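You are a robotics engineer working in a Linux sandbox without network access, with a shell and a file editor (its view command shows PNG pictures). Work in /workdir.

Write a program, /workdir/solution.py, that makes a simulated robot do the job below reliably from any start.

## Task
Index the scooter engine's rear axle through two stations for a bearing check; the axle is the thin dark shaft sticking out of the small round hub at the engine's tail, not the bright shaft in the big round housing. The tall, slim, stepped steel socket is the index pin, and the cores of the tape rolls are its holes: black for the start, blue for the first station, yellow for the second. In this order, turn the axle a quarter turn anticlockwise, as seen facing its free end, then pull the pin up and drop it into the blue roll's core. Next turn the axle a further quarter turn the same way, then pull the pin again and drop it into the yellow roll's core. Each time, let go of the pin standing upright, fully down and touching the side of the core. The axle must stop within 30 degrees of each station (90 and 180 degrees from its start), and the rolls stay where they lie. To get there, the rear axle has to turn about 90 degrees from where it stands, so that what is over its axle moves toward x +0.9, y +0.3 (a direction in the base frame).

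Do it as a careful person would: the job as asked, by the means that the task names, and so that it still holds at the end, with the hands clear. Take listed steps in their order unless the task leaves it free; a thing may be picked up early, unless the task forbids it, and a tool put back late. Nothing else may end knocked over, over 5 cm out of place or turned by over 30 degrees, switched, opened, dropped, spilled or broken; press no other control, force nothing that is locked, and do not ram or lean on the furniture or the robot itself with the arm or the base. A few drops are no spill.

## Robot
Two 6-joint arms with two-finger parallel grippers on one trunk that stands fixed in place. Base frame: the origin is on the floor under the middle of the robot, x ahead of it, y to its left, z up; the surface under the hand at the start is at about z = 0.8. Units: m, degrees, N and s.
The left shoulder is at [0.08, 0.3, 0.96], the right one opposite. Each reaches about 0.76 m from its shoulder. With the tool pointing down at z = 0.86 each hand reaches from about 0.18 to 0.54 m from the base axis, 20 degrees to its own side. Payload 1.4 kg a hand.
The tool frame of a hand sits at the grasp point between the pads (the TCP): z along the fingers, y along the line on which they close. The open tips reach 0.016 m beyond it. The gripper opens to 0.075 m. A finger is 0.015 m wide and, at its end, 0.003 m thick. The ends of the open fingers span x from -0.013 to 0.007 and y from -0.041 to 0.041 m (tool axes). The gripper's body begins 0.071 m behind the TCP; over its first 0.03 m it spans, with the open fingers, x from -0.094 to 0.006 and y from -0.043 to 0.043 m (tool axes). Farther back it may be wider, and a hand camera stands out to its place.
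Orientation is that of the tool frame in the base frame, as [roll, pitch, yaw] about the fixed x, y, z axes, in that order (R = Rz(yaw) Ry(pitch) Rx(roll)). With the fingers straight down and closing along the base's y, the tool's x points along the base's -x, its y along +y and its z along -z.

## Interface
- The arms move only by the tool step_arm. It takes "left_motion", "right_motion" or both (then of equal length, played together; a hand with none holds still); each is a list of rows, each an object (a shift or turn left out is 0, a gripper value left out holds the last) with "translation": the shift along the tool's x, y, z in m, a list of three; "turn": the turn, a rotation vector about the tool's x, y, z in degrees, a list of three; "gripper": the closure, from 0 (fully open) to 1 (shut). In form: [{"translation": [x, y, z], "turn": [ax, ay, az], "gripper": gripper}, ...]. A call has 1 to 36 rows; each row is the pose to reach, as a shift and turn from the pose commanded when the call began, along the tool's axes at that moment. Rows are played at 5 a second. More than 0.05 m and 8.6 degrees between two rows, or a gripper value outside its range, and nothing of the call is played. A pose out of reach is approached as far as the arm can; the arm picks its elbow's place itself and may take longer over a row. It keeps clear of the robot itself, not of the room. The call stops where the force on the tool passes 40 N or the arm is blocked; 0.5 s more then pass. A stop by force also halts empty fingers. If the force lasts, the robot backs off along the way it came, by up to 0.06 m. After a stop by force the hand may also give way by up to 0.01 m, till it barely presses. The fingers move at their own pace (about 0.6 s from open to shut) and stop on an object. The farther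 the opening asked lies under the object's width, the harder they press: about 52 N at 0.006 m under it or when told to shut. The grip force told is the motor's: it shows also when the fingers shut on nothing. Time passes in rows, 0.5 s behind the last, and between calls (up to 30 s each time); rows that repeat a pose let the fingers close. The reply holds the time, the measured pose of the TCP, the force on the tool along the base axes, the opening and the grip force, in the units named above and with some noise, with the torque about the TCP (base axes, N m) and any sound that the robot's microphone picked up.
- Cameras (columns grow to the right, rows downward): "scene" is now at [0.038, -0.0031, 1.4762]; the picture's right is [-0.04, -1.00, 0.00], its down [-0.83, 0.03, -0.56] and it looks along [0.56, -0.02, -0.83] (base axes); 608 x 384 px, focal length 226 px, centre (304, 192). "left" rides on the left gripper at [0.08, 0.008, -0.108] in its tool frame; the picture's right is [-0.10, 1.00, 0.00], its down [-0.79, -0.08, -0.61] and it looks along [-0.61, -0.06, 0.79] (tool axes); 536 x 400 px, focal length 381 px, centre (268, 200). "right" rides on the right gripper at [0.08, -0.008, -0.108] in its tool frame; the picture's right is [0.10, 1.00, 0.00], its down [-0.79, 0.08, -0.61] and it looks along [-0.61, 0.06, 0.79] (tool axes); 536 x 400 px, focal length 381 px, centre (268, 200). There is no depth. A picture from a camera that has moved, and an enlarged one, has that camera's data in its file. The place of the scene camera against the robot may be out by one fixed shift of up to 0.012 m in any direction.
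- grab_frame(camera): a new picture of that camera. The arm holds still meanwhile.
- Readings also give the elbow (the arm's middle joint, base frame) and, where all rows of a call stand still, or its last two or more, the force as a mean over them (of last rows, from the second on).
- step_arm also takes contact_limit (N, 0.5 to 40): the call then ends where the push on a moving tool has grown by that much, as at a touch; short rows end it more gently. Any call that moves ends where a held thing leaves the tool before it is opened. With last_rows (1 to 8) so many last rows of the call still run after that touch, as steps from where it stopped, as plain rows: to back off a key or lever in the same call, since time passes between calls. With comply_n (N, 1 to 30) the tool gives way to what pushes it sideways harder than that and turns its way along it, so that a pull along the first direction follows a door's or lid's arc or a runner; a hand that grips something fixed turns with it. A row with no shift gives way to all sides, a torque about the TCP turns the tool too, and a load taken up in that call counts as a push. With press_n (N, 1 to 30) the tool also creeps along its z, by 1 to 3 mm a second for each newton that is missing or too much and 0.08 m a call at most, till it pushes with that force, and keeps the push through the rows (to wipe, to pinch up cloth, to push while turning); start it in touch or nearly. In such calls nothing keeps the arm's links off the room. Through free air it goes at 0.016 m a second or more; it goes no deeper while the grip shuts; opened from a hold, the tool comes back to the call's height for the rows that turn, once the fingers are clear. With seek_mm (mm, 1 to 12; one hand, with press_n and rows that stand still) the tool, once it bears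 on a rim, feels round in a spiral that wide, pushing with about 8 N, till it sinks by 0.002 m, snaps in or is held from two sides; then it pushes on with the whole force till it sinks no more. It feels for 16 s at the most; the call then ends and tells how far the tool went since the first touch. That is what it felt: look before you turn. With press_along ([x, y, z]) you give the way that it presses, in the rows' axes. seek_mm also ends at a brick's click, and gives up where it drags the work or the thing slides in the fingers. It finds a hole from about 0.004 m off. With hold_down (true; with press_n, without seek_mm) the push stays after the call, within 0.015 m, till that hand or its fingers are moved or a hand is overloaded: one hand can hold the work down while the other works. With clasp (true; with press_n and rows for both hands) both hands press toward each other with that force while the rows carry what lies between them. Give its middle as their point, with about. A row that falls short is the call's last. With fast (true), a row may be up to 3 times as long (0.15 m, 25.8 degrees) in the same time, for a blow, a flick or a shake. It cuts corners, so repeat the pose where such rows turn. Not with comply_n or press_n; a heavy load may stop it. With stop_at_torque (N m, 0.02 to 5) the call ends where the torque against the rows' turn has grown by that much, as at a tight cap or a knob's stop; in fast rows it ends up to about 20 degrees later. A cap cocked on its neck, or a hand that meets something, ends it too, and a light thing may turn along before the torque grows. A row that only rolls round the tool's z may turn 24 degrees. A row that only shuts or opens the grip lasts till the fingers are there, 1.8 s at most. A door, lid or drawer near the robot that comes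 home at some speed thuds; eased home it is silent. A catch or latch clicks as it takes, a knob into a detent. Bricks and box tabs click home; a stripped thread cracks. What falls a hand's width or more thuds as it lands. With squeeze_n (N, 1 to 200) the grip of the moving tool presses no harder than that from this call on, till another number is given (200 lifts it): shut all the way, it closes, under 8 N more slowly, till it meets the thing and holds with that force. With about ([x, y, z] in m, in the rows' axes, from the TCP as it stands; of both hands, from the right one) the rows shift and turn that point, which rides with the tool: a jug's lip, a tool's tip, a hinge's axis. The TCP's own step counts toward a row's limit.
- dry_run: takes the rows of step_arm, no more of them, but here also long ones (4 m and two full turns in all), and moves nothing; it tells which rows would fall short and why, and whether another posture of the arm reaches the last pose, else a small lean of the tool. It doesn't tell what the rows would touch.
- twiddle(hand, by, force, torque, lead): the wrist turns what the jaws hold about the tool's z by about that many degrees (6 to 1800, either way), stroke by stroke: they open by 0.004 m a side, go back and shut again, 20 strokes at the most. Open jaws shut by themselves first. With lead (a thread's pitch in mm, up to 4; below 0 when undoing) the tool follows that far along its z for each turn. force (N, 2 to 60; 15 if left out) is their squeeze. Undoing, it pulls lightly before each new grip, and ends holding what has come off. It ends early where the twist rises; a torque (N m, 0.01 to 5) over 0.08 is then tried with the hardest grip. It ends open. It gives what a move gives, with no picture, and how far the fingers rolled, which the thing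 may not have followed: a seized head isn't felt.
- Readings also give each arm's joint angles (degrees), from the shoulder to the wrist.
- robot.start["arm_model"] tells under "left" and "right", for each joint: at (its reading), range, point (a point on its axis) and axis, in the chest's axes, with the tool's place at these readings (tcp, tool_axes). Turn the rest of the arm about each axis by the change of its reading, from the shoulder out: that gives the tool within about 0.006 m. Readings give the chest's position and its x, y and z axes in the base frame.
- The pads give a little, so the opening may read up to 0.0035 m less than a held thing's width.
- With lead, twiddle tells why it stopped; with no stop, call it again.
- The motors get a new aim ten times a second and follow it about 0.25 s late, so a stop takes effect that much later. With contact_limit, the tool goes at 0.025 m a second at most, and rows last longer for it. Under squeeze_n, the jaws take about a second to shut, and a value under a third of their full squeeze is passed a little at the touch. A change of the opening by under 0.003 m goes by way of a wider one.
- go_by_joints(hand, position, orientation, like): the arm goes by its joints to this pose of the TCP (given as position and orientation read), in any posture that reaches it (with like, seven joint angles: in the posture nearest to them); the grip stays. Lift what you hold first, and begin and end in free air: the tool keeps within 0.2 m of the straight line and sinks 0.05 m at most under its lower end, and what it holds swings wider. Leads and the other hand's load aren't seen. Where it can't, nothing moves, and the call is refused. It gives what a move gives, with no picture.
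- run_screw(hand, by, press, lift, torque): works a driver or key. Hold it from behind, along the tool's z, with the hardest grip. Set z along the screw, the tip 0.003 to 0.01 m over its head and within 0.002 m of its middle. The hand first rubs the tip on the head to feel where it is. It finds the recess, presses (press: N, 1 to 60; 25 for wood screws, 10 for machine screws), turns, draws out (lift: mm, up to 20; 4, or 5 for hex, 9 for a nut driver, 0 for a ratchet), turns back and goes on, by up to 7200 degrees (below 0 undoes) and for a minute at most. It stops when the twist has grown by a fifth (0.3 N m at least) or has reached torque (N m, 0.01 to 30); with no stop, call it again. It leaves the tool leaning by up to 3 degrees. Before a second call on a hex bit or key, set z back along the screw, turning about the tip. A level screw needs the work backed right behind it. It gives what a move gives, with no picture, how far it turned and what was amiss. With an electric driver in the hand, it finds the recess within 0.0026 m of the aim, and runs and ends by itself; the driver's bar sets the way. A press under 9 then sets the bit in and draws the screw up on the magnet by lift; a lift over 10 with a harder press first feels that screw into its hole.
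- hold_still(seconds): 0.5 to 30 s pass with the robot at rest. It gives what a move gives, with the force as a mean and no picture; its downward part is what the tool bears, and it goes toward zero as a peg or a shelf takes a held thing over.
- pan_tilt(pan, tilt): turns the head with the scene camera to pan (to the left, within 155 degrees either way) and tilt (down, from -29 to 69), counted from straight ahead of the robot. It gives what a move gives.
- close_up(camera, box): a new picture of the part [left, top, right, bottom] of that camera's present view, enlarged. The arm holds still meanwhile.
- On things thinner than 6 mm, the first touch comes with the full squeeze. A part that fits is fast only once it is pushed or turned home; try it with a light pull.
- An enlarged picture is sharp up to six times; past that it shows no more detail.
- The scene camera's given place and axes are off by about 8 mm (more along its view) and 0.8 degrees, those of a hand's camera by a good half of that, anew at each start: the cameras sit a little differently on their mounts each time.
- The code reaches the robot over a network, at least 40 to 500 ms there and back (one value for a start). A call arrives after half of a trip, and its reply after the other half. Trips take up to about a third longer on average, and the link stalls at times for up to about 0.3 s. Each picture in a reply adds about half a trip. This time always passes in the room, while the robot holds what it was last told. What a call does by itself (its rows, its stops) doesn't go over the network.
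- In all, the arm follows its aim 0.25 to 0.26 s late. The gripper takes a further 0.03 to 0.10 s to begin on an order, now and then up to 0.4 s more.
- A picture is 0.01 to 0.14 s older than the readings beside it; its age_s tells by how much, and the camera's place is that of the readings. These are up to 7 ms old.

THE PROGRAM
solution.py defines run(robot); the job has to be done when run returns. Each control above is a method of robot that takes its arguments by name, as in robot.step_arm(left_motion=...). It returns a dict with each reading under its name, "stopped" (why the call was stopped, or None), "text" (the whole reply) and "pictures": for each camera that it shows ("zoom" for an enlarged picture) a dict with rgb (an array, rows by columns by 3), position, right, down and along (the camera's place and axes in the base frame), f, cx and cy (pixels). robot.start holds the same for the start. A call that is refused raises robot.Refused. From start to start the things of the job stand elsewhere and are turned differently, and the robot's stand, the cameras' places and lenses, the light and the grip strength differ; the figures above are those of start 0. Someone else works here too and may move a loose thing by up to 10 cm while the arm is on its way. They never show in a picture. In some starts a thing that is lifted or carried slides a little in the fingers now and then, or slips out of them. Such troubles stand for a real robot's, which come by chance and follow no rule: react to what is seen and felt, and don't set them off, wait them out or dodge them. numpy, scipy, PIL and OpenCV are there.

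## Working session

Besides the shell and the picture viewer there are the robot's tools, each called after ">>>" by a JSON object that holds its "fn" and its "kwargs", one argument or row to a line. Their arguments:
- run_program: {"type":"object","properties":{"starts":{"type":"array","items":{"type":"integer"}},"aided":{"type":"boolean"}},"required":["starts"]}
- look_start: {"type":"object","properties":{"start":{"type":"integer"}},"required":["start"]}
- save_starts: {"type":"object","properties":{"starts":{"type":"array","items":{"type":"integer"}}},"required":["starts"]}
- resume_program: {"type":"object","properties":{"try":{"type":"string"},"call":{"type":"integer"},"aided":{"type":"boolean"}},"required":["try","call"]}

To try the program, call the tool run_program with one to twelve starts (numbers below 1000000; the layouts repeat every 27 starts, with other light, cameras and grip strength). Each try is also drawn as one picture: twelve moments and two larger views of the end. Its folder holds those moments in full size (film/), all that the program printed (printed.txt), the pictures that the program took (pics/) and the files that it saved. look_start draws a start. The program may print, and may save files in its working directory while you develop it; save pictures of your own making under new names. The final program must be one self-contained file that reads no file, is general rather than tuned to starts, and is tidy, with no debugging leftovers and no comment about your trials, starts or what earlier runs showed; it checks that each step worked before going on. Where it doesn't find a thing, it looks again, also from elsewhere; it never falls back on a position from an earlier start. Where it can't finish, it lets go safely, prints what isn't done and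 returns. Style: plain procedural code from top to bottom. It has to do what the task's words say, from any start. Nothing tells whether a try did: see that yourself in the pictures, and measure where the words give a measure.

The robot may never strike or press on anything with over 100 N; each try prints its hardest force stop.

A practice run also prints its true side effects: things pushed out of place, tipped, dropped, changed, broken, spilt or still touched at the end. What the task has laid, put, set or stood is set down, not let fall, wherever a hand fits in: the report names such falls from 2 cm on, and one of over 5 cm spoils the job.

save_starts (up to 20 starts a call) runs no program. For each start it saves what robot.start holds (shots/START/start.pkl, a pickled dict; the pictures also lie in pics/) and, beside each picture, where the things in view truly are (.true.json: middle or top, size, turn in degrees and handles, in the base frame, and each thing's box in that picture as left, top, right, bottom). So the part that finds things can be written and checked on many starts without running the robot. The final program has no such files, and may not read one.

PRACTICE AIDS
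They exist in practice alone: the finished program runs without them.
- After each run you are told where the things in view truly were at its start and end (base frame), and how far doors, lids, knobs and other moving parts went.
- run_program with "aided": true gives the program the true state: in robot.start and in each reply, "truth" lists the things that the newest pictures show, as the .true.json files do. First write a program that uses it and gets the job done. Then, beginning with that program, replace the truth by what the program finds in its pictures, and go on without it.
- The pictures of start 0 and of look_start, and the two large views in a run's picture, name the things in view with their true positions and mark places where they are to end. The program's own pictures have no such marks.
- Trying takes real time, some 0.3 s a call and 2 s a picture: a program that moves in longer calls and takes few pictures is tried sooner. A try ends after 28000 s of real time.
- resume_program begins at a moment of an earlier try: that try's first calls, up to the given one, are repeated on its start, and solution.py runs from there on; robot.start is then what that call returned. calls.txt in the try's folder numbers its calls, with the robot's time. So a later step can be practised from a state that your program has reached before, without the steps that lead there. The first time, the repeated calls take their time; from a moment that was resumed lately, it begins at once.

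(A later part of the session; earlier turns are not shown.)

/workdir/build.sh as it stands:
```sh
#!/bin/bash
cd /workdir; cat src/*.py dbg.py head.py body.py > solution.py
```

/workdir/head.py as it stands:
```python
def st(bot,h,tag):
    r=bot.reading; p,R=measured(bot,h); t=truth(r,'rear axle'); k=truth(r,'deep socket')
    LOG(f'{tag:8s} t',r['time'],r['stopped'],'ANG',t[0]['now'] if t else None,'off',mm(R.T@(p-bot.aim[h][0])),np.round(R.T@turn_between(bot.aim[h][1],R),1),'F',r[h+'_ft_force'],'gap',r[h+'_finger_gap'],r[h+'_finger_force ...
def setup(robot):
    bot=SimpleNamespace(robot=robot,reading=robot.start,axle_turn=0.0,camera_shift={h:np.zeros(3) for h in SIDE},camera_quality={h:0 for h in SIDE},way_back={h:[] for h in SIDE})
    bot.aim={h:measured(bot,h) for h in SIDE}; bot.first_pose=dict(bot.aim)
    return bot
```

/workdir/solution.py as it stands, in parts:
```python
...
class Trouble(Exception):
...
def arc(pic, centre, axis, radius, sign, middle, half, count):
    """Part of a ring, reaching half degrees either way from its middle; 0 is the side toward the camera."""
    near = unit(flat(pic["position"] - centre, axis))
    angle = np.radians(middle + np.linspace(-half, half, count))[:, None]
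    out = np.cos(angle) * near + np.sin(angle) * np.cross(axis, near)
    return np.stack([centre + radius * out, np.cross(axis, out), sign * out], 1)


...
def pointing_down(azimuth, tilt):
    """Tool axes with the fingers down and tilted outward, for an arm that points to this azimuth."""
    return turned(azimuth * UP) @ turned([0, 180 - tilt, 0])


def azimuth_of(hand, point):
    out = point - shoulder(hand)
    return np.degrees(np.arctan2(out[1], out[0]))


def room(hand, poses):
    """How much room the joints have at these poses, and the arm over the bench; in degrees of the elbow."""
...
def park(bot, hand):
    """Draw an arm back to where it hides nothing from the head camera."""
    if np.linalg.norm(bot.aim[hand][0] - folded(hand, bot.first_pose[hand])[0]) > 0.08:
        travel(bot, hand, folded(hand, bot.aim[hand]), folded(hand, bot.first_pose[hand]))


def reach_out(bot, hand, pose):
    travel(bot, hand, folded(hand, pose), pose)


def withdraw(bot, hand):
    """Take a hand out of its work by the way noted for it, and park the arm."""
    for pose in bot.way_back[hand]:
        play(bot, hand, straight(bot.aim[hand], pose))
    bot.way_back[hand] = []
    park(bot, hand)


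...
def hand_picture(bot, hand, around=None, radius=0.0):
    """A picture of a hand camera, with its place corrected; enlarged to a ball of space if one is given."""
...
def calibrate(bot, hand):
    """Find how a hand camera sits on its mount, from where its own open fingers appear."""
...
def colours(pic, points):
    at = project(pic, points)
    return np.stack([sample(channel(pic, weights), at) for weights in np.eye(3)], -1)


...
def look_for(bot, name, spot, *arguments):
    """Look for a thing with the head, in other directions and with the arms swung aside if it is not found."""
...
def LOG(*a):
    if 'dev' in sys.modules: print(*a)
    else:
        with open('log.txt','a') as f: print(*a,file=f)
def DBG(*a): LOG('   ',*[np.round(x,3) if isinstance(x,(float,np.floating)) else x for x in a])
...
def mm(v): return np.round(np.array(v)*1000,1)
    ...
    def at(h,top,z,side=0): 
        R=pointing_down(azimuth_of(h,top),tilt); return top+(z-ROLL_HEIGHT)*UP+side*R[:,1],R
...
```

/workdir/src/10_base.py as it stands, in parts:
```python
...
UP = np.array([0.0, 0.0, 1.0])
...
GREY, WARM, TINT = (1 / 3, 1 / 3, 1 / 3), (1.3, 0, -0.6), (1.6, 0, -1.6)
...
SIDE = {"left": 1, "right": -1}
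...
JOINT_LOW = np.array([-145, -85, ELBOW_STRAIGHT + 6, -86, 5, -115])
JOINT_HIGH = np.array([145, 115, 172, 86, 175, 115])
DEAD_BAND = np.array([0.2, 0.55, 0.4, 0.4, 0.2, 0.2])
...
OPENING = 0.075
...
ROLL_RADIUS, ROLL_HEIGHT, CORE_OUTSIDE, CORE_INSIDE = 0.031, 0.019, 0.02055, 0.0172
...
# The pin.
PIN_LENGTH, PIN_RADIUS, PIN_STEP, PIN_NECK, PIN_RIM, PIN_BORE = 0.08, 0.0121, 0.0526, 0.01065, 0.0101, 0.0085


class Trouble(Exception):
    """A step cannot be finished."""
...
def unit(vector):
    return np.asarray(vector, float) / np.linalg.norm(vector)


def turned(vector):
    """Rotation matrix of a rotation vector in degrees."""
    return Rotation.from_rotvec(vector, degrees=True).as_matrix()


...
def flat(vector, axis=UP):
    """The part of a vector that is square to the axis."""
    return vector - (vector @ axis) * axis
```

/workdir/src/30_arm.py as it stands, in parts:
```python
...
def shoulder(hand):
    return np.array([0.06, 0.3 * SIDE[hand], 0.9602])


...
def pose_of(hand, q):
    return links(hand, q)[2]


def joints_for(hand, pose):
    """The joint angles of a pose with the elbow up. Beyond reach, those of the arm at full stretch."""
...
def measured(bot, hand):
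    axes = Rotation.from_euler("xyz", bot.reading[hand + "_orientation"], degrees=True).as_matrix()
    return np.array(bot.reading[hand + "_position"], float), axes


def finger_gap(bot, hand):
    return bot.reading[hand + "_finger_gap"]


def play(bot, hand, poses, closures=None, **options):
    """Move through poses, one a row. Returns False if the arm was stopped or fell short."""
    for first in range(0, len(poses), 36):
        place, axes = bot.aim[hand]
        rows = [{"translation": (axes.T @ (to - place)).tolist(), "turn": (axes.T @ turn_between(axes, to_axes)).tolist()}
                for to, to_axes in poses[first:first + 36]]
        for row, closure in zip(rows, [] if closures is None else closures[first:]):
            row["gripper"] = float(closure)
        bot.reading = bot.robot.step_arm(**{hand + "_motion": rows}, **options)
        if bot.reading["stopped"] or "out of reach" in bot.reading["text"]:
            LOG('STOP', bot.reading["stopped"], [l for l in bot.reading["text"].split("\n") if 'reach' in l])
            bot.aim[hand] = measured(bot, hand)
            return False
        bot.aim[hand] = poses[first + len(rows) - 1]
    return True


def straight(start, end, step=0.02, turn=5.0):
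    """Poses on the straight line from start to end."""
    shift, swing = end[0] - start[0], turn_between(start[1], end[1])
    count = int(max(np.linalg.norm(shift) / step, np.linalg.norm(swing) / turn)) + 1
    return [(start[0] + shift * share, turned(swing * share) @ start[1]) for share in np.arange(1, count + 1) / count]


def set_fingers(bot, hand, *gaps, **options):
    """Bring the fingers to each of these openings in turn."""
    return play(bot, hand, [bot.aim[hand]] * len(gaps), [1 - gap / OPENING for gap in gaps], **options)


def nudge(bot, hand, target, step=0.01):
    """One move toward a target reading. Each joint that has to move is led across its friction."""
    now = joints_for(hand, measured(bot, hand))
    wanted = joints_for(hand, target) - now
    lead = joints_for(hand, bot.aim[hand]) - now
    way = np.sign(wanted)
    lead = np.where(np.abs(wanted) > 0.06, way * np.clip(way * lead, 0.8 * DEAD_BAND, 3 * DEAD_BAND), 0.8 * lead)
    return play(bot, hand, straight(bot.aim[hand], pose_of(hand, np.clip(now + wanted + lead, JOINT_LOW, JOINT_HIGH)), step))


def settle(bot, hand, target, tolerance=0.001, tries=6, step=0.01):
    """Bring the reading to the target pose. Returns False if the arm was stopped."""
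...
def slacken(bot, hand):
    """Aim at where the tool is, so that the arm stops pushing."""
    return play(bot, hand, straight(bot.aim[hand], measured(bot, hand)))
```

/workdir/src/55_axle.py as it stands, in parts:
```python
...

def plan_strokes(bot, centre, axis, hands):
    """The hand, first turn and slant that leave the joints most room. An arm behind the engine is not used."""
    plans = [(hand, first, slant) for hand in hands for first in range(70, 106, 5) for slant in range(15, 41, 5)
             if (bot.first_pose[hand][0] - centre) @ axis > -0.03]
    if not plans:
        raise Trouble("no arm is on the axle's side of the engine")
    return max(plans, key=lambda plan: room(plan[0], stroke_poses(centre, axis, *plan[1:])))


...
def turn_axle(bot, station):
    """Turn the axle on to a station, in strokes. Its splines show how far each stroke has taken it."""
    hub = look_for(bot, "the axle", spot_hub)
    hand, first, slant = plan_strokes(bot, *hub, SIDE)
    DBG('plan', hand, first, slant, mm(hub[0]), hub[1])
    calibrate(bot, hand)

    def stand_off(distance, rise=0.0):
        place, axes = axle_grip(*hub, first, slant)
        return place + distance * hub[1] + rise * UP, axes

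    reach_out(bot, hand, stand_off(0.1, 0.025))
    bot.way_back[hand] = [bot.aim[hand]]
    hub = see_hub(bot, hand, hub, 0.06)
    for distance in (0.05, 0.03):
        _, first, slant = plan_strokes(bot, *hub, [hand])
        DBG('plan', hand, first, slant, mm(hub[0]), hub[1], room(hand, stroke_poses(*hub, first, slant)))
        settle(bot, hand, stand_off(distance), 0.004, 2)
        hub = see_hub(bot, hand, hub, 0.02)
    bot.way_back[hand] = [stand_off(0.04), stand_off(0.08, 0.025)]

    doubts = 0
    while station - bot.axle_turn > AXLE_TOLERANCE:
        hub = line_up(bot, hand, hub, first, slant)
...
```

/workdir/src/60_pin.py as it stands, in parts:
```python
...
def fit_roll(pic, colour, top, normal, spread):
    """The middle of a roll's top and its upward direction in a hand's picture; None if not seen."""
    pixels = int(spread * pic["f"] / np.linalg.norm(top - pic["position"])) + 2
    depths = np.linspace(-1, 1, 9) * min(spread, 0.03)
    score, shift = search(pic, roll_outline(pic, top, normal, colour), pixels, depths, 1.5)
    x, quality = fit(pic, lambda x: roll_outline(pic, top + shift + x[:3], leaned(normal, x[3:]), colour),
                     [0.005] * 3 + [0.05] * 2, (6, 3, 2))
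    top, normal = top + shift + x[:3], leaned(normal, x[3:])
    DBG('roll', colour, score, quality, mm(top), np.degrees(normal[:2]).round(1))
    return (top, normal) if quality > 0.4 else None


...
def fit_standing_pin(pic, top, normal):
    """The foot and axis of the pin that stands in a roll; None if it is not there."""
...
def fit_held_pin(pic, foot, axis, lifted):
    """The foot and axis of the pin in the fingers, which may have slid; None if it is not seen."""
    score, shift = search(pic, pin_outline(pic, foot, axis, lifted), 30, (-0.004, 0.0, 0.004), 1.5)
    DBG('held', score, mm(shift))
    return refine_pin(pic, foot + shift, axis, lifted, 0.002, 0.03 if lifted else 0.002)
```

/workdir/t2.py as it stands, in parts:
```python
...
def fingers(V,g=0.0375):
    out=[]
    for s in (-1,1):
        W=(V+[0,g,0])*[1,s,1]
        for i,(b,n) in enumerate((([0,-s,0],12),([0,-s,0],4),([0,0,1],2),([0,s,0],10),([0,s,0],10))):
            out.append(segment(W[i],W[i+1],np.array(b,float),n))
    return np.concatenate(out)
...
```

View /workdir/my/a.png

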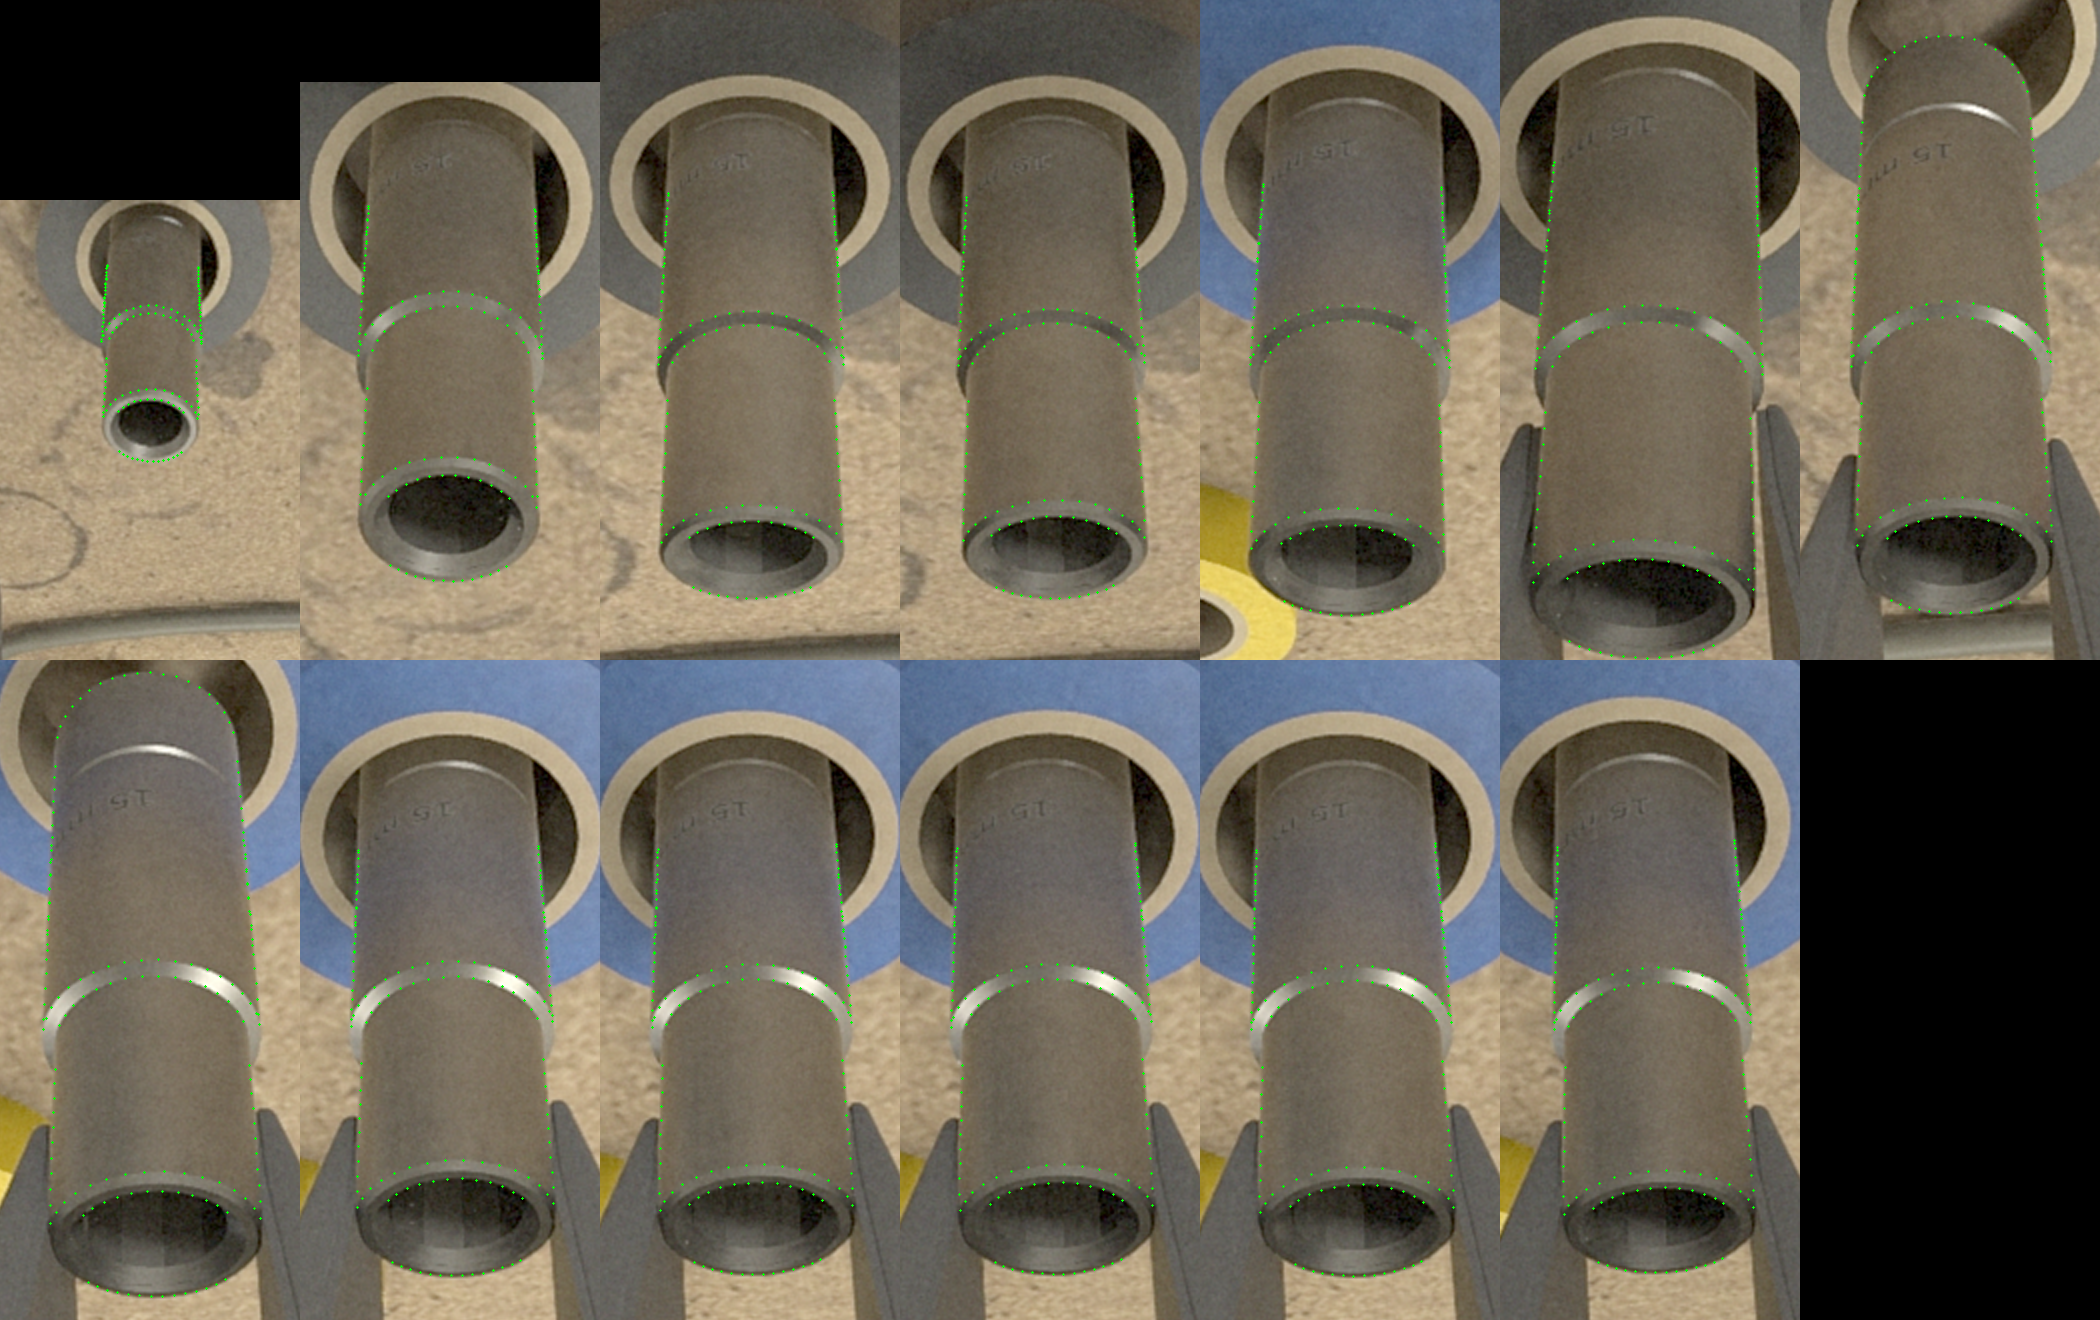

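```bash
cd /workdir && python3 - <<'E'
def sub(f,*pairs):
    s=open(f).read()
    for a,b in zip(pairs[::2],pairs[1::2]):
        assert s.count(a)==1,(f,a,s.count(a)); s=s.replace(a,b)
    open(f,'w').write(s)
sub('src/10_base.py','0.0101, 0.0085\n','0.0101, 0.0085\nPIN_GRIP, CARRY_HEIGHT, CORE_PLAY = 0.071, 0.034, CORE_INSIDE - PIN_RADIUS\n')
sub('src/30_arm.py','''        if bot.reading["stopped"] or "out of reach" in bot.reading["text"]:
''','''        for change in np.diff([joints_for(hand, pose) for pose in [bot.aim[hand]] + poses[first:first + 36]], axis=0):
            bot.slack[hand] = np.clip(bot.slack[hand] + change, -DEAD_BAND, DEAD_BAND)
        if bot.reading["stopped"] or "out of reach" in bot.reading["text"]:
''','''            bot.aim[hand] = measured(bot, hand)
''','''            bot.aim[hand], bot.slack[hand] = measured(bot, hand), np.zeros(6)
''','''    lead = joints_for(hand, bot.aim[hand]) - now
    way = np.sign(wanted)
    lead = np.where(np.abs(wanted) > 0.06, way * np.clip(way * lead, 0.8 * DEAD_BAND, 3 * DEAD_BAND), 0.8 * lead)
    return play(bot, hand, straight(bot.aim[hand], pose_of(hand, np.clip(now + wanted + lead, JOINT_LOW, JOINT_HIGH)), step))
''','''    across_friction = 0.85 * (np.sign(wanted) * DEAD_BAND - bot.slack[hand]) * (np.abs(wanted) > 0.06)
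    lead = np.clip(joints_for(hand, bot.aim[hand]) - now + across_friction, -4 * DEAD_BAND, 4 * DEAD_BAND)
    ok = play(bot, hand, straight(bot.aim[hand], pose_of(hand, np.clip(now + wanted + lead, JOINT_LOW, JOINT_HIGH)), step))
    LOG('        nudge', wanted.round(2), 'lead', lead.round(2), 'left', (now + wanted - joints_for(hand, measured(bot, hand))).round(2), mm(target[0] - measured(bot, hand)[0]))
    return ok
''')
sub('src/60_pin.py','''    DBG('roll', colour, score, quality, mm(top), np.degrees(normal[:2]).round(1))
''','''    tape, core = (np.median(colours(pic, arc(pic, top, normal, radius, 1, 0, 130, 24, GREY)[:, 0]), axis=0) for radius in (0.026, 0.019))
    DBG('roll', colour, score, quality, mm(top), np.degrees(normal[:2]).round(1), 'tape', (tape - core).round(2))
''')
E
cat > src/65_move.py <<'E'
# ---------------------------------------------------------------------------------- moving the pin
# A move's state: the hand and its tilt, the roll it is at (colour, top, normal), and the pin as it is held.

def pin_grip(move, foot, normal):
    """The tool's pose on the neck of a pin that stands here."""
    axes = turned(np.degrees(np.cross(UP, normal))) @ pointing_down(azimuth_of(move.hand, foot), move.tilt)
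    return foot + PIN_GRIP * normal - 0.001 * axes[:, 0], axes


def room_at(move, top):
    return room(move.hand, [pin_grip(move, top + height * UP, UP) for height in (-ROLL_HEIGHT, CARRY_HEIGHT - ROLL_HEIGHT)])


def plan_move(bot, here, there):
    """The hand and tilt that reach both rolls with most room."""
    moves = [SimpleNamespace(hand=hand, tilt=tilt) for tilt in (20, 25, 30, 35) for hand in bot.free_hands]
    return max(moves, key=lambda move: min(room_at(move, here), room_at(move, there), 45))


def look_closely(bot, move):
    """A close-up of the roll and the space up to the fingers. Updates where the roll is."""
    place = measured(bot, move.hand)[0]
    pic = hand_picture(bot, move.hand, (place + move.top) / 2, 0.027 + np.linalg.norm(place - move.top) / 2)
    roll = fit_roll(pic, move.colour, move.top, move.normal, 0.012)
    if roll is None:
        raise Trouble(f"the {move.colour} roll is not where it was")
    move.top, move.normal = roll
    return pic


def see_standing(bot, move):
    pic = look_closely(bot, move)
    pin = fit_standing_pin(pic, move.top, move.normal)
    if pin is None:
        raise Trouble(f"the pin is not in the {move.colour} roll")
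    report(bot, move, pin, 'stands')
    return pin


def note_hold(bot, move, pin):
    place, axes = measured(bot, move.hand)
    move.held = axes.T @ (pin[0] - place), axes.T @ pin[1]


def held_pin(bot, move):
    place, axes = measured(bot, move.hand)
    return place + axes @ move.held[0], axes @ move.held[1]


def see_held(bot, move):
    """Look at the held pin and the roll. Returns the foot's height and its way out of the core's middle."""
    pic = look_closely(bot, move)
    foot, axis = held_pin(bot, move)
    pin = fit_held_pin(pic, foot, axis, (foot - move.top) @ move.normal > -0.002)
    if pin is None or finger_gap(bot, move.hand) < PIN_NECK:
        raise Trouble("the pin is no longer in the fingers")
    note_hold(bot, move, pin)
    report(bot, move, pin, 'held')
    return (pin[0] - move.top) @ move.normal + ROLL_HEIGHT, flat(pin[0] - move.top, move.normal)


def hold_at(bot, move, top, height, aside=0.0):
    """The tool's pose with the held pin upright over a roll, its foot at this height and so far aside."""
    foot, axis = held_pin(bot, move)
    place, axes = measured(bot, move.hand)
    swing = turned((azimuth_of(move.hand, top) - azimuth_of(move.hand, foot)) * move.normal)
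    side = unit(flat(swing @ axes[:, 1], move.normal))
    swing = turned(np.degrees(np.cross(swing @ axis, move.normal - PIN_LEAN * side))) @ swing
    return top + (height - ROLL_HEIGHT) * move.normal + aside * side + swing @ (place - foot), swing @ axes


def grip_pin(bot, move):
    """Close the fingers on the neck of the pin in the roll that the hand is at."""
    for _ in range(5):
        pin = see_standing(bot, move)
        grip = pin_grip(move, pin[0], move.normal)
        if np.linalg.norm(grip[0] - measured(bot, move.hand)[0]) < 0.002:
            break
        if not settle(bot, move.hand, grip, 0.001, 3):
            raise Trouble("the hand met something at the pin")
    set_fingers(bot, move.hand, 0.04, 0.03, 0.025, 0, 0, 0, 0, 0)
    st(bot, move.hand, 'closed')
    if abs(finger_gap(bot, move.hand) - 2 * PIN_NECK) > 0.005:
        raise Trouble("the fingers did not get hold of the pin")
    note_hold(bot, move, pin)


def lift_pin(bot, move):
    for _ in range(4):
        settle(bot, move.hand, hold_at(bot, move, move.top, CARRY_HEIGHT), 0.003, 2)
        if see_held(bot, move)[0] > CARRY_HEIGHT - 0.005:
            return
    raise Trouble("the pin did not come out of the core")


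def carry_pin(bot, move, top):
    """Carry the pin, low over the bench, to over this place."""
    hand = move.hand
    (place, axes), (aim, aim_axes) = measured(bot, hand), bot.aim[hand]
    to, to_axes = hold_at(bot, move, top, CARRY_HEIGHT)
    swing = to_axes @ axes.T
    if not play(bot, hand, straight(bot.aim[hand], (to + swing @ (aim - place), swing @ aim_axes), 0.015)):
        raise Trouble("the arm was stopped while it carried the pin")
    st(bot, hand, 'carried')


def set_down(bot, move):
    """Lower the pin into the core on a slant, so that it meets the side just before the bench."""
    hand = move.hand
    height, off = see_held(bot, move)
    for _ in range(25):
        side = unit(flat(measured(bot, hand)[1][:, 1], move.normal))
        if height > ROLL_HEIGHT - 0.002 and np.linalg.norm(off) > 0.003:
            goal = CARRY_HEIGHT - 0.005, 0.0
        elif height > 0.006:
            goal = max(height - 0.008, 0.004), np.interp(height, (0.012, 0.028), (CORE_PLAY - 0.001, 0.0))
        elif np.linalg.norm(off) < CORE_PLAY - 0.0003 or off @ side < 0.7 * CORE_PLAY:
            goal = 0.0035, CORE_PLAY + 0.001
        else:
            goal = height - 0.002, CORE_PLAY + 0.0006
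        before = measured(bot, hand)[0]
        nudge(bot, hand, hold_at(bot, move, move.top, *goal))
        sunk = (before - measured(bot, hand)[0]) @ move.normal
        DBG('goal', mm(goal), 'sunk', mm(sunk))
        if goal[0] < 0 and sunk < 0.0007:
            return
        height, off = see_held(bot, move)
    raise Trouble("the pin did not go down in the core")


def let_go(bot, hand):
    slacken(bot, hand)
    set_fingers(bot, hand, *np.linspace(0.018, 0.026, 9), 0.035, 0.05, OPENING)


def move_pin(bot, source, target):
    here = look_for(bot, f"the {source} roll", spot_roll, source)
    there = look_for(bot, f"the {target} roll", spot_roll, target)
    move = plan_move(bot, here, there)
    hand = move.hand
    DBG('move', hand, move.tilt, room_at(move, here), room_at(move, there))
    calibrate(bot, hand)

    def stand_off(top, back, rise):
        place, axes = pin_grip(move, top - ROLL_HEIGHT * UP, UP)
        return place - back * unit(flat(axes[:, 2])) + rise * UP, axes

    reach_out(bot, hand, stand_off(here, 0.055, 0.05))
    st(bot, hand, 'hover')
    roll = fit_roll(hand_picture(bot, hand), source, here, UP, 0.05)
    if roll is None:
        raise Trouble(f"the hand did not find the {source} roll")
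    move.colour, (move.top, move.normal) = source, roll
    there = there + move.top - here
    settle(bot, hand, stand_off(move.top, 0.025, 0.03), 0.003, 1)
    bot.way_back[hand] = [stand_off(move.top, 0.02, 0.05)]
    grip_pin(bot, move)
    lift_pin(bot, move)
    carry_pin(bot, move, there - 0.015 * unit(flat(there - shoulder(hand))))
    roll = fit_roll(hand_picture(bot, hand), target, there, move.normal, 0.04)
    if roll is None:
        raise Trouble(f"the hand did not find the {target} roll")
    move.colour, (move.top, move.normal) = target, roll
    bot.way_back[hand] = [stand_off(move.top, 0.02, 0.05)]
    settle(bot, hand, hold_at(bot, move, move.top, CARRY_HEIGHT - 0.003), 0.002, 2)
    for _ in range(3):
        set_down(bot, move)
        st(bot, hand, 'down'); see_held(bot, move)
        let_go(bot, hand)
        st(bot, hand, 'open')
        foot, axis = see_standing(bot, move)
        side = measured(bot, hand)[1][:, 1]
        hand_picture(bot, hand, move.top + CORE_INSIDE * side, 0.01)
        if np.linalg.norm(flat(foot + ROLL_HEIGHT * axis - move.top, move.normal)) > CORE_PLAY - 0.0004:
            break
        grip_pin(bot, move)
    withdraw(bot, hand)


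E
sed -i 's/^PIN_GRIP, CARRY_HEIGHT, CORE_PLAY = .*/PIN_GRIP, PIN_LEAN, CARRY_HEIGHT, CORE_PLAY = 0.071, 0.008, 0.034, CORE_INSIDE - PIN_RADIUS/' src/10_base.py
python3 - <<'E'
s=open('/workdir/head.py').read()
s=s.replace("way_back={h:[] for h in SIDE})","way_back={h:[] for h in SIDE},slack={h:np.zeros(6) for h in SIDE},free_hands=list(SIDE))")
s+='''def report(bot,move,pin,tag):
    n=move.normal; y=unit(flat(measured(bot,move.hand)[1][:,1],n)); W=np.array([np.cross(y,n),y,n])
    LOG(f'{tag:8s} t',bot.reading['time'],'FOOT',mm(W@(pin[0]-move.top+ROLL_HEIGHT*n)),'lean',np.degrees(W[:2]@pin[1]).round(2),'rim',mm(np.linalg.norm(flat(pin[0]+ROLL_HEIGHT*pin[1]-move.top,n))),*(['hold',mm(move.held[0]),np.degrees(move.held[1][:2]).round(1)] if tag=='held' else []))
'''
open('/workdir/head.py','w').write(s)
s=open('/workdir/src/55_axle.py').read()
s=s.replace('''    plans = [(hand, first, slant) for hand in hands for first in range(70, 106, 5) for slant in range(15, 41, 5)
             if (bot.first_pose[hand][0] - centre) @ axis > -0.03]
    if not plans:
        raise Trouble("no arm is on the axle's side of the engine")
''','''    plans = [(hand, first, slant) for hand in hands for first in range(70, 106, 5) for slant in range(15, 41, 5)]
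''').replace(''' An arm behind the engine is not used.''','').replace('def plan_strokes(bot, centre','def plan_strokes(centre').replace('plan_strokes(bot, *hub, [hand])','plan_strokes(*hub, [hand])')
s=s.replace('''    hand, first, slant = plan_strokes(bot, *hub, SIDE)
''','''    bot.free_hands = [hand for hand in SIDE if (bot.first_pose[hand][0] - hub[0]) @ hub[1] > -0.03]
    if not bot.free_hands:
        raise Trouble("no arm is on the axle's side of the engine")
    hand, first, slant = plan_strokes(*hub, bot.free_hands)
''')
open('/workdir/src/55_axle.py','w').write(s)
E
cat > body.py <<'E'
def run(robot):
    bot=setup(robot)
    try:
        for h in SIDE: park(bot,h)
        turn_axle(bot,90); move_pin(bot,'black','blue'); turn_axle(bot,180); move_pin(bot,'blue','yellow')
        st(bot,'left','end')
    except Trouble as t:
        print('TROUBLE',t); LOG('TROUBLE',t); robot.grab_frame(camera='scene'); robot.grab_frame(camera='left'); robot.grab_frame(camera='right')
E
./build.sh && python3 -m pyflakes solution.py 2>/dev/null | head; python3 -c "import ast;ast.parse(open('/workdir/solution.py').read())"
```

```text
(no output)
```

>>> {"fn": "run_program", "kwargs": {
  "starts": [0,13],
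  "aided": true
}}

```text
start 0: the program ran to its end; ended at 330 s after 281 calls; force stops 0; side effects: deep socket is still touched; picture: runs/015_start0/film.png
truly, at the start (base frame, m): rear axle middle [0.758, -0.287, 0.909], turned to 0.0 degrees (shut 0.0, open 360.0); deep socket middle [0.45, 0.05, 0.84], turned -90.0 degrees; insulating tape middle [0.345, -0.037, 0.809], turned -49.0 degrees; insulating tape middle [0.378, -0.164, 0.809], turned 148.0 degrees; centre stand middle [0.412, -0.456, 0.905], turned to -0.0 degrees (shut 85.0, open 0.0); long string of old sealant middle [0.504, -0.453, 0.802]; short string of old sealant middle [0.511, -0.448, 0.802]; grey hose middle [0.584, -0.208, 0.844]; gearbox cover middle [0.597, 0.339, 0.807], turned -86.0 degrees; water pump pliers middle [0.631, -0.434, 0.809], turned -90.0 degrees; insulating tape middle [0.45, 0.05, 0.809], turned -90.0 degrees; pliers handle middle [0.628, -0.418, 0.81], turned to -0.0 degrees (shut -3.0, open 28.0); grease brush middle [0.63, 0.14, 0.808], turned 2.0 degrees; battery pack middle [0.65, 0.45, 0.822], turned -90.0 degrees; piston middle [0.67, 0.19, 0.823], turned -70.0 degrees; scooter engine middle [0.631, -0.476, 1.034], turned -161.0 degrees
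truly, at the end (base frame, m): rear axle middle [0.758, -0.287, 0.909], turned to 178.4 degrees (shut 0.0, open 360.0); deep socket middle [0.289, -0.299, 1.018], turned -153.0 degrees; insulating tape middle [0.346, -0.037, 0.809], turned -49.0 degrees; insulating tape middle [0.364, -0.165, 0.809], turned 151.0 degrees; crankcase bolt middle [0.456, -0.433, 1.082], turned -161.0 degrees; crankshaft middle [0.514, -0.378, 1.063], turned to 0.0 degrees (shut 0.0, open 360.0); centre stand middle [0.412, -0.456, 0.905], turned to -0.0 degrees (shut 85.0, open 0.0); long string of old sealant middle [0.504, -0.453, 0.802]; grey hose middle [0.584, -0.208, 0.844]; scooter engine middle [0.631, -0.476, 1.034], turned -161.0 degrees; insulating tape middle [0.45, 0.05, 0.809], turned -90.0 degrees; gearbox cover middle [0.597, 0.339, 0.807], turned -86.0 degrees; lighter middle [0.329, -0.637, 0.834], turned -165.0 degrees; water pump pliers middle [0.631, -0.434, 0.809], turned -90.0 degrees; pliers handle middle [0.628, -0.418, 0.81], turned to -0.0 degrees (shut -3.0, open 28.0); grease brush middle [0.63, 0.14, 0.808], turned 2.0 degrees
truly, parts that move: rear axle turns from 0 (shut) to 360 (open) degrees: 0 at the start, 0 to 178.4 on the way, 178.4 at the end; centre stand turns from 85 (shut) to 0 (open) degrees: -0 at the start, -0 to -0 on the way, -0 at the end; pliers handle turns from -3 (shut) to 28 (open) degrees: -0 at the start, -0 to -0 on the way, -0 at the end; engine spark plug turns from 0 (shut) to 360 (open) degrees: 0 at the start, 0 to 0 on the way, 0 at the end; crankshaft turns from 0 (shut) to 360 (open) degrees: 0 at the start, 0 to 0 on the way, 0 at the end; battery pack latch turns from 0 (shut) to 14 (open) degrees: -0 at the start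, -0 to -0 on the way, -0 at the end

start 13: the program ran to its end; ended at 267 s after 222 calls; force stops 0; side effects: none; picture: runs/015_start13/film.png
truly, at the start (base frame, m): rear axle middle [0.708, -0.137, 0.909], turned to 0.0 degrees (shut 0.0, open 360.0); deep socket middle [0.4, 0.2, 0.84], turned -90.0 degrees; insulating tape middle [0.425, 0.047, 0.809], turned -84.0 degrees; insulating tape middle [0.346, -0.043, 0.809], turned -8.0 degrees; lighter flint wheel middle [0.276, -0.487, 0.865], turned to -0.0 degrees (shut 0.0, open 360.0); lighter gas key middle [0.271, -0.489, 0.859], slid to -0.0 (shut 0.0, open 0.003); lighter middle [0.279, -0.487, 0.834], turned -165.0 degrees; engine spark plug middle [0.354, -0.346, 1.173], turned to 0.0 degrees (shut 0.0, open 360.0); centre stand middle [0.362, -0.306, 0.905], turned to -0.0 degrees (shut 85.0, open 0.0); crankcase bolt middle [0.406, -0.283, 1.082], turned -161.0 degrees; insulating tape middle [0.4, 0.2, 0.809], turned -90.0 degrees; clear box lid middle [0.331, -0.653, 0.854], turned to 69.0 degrees (shut 0.0, open 170.0); ratchet middle [0.388, -0.572, 0.811], turned 129.0 degrees; crankcase bolt middle [0.452, -0.257, 1.145], turned -161.0 degrees; clear plastic box middle [0.313, -0.67, 0.811], turned 132.0 degrees; crankshaft middle [0.464, -0.228, 1.063], turned to 0.0 degrees (shut 0.0, open 360.0)
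truly, at the end (base frame, m): rear axle middle [0.708, -0.137, 0.909], turned to 176.0 degrees (shut 0.0, open 360.0); deep socket middle [0.353, -0.04, 0.84], turned -130.0 degrees; insulating tape middle [0.426, 0.052, 0.809], turned -83.0 degrees; insulating tape middle [0.348, -0.042, 0.809], turned -7.0 degrees; lighter flint wheel middle [0.276, -0.487, 0.865], turned to -0.0 degrees (shut 0.0, open 360.0); lighter gas key middle [0.271, -0.489, 0.859], slid to -0.0 (shut 0.0, open 0.003); lighter middle [0.279, -0.487, 0.834], turned -165.0 degrees; engine spark plug middle [0.354, -0.346, 1.173], turned to 0.0 degrees (shut 0.0, open 360.0); centre stand middle [0.362, -0.306, 0.905], turned to -0.0 degrees (shut 85.0, open 0.0); crankcase bolt middle [0.406, -0.283, 1.082], turned -161.0 degrees; insulating tape middle [0.399, 0.2, 0.809], turned -90.0 degrees; clear box lid middle [0.331, -0.653, 0.854], turned to 69.0 degrees (shut 0.0, open 170.0); ratchet middle [0.388, -0.572, 0.811], turned 129.0 degrees; crankcase bolt middle [0.452, -0.257, 1.145], turned -161.0 degrees; clear plastic box middle [0.313, -0.67, 0.811], turned 132.0 degrees; crankshaft middle [0.464, -0.228, 1.063], turned to 0.0 degrees (shut 0.0, open 360.0)
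truly, parts that move: rear axle turns from 0 (shut) to 360 (open) degrees: 0 at the start, 0 to 176.1 on the way, 176 at the end; lighter flint wheel turns from 0 (shut) to 360 (open) degrees: -0 at the start, -0 to -0 on the way, -0 at the end; lighter gas key slides from 0 (shut) to 3 (open) mm: -0 at the start, -0 to -0 on the way, -0 at the end; engine spark plug turns from 0 (shut) to 360 (open) degrees: 0 at the start, 0 to 0 on the way, 0 at the end; centre stand turns from 85 (shut) to 0 (open) degrees: -0 at the start, -0 to -0 on the way, -0 at the end; clear box lid turns from 0 (shut) to 170 (open) degrees: 69 at the start, 69 to 69 on the way, 69 at the end; crankshaft turns from 0 (shut) to 360 (open) degrees: 0 at the start, 0 to 0 on the way, 0 at the end; pliers handle turns from -3 (shut) to 28 (open) degrees: -0 at the start, -0 to -0 on the way, -0 at the end
```

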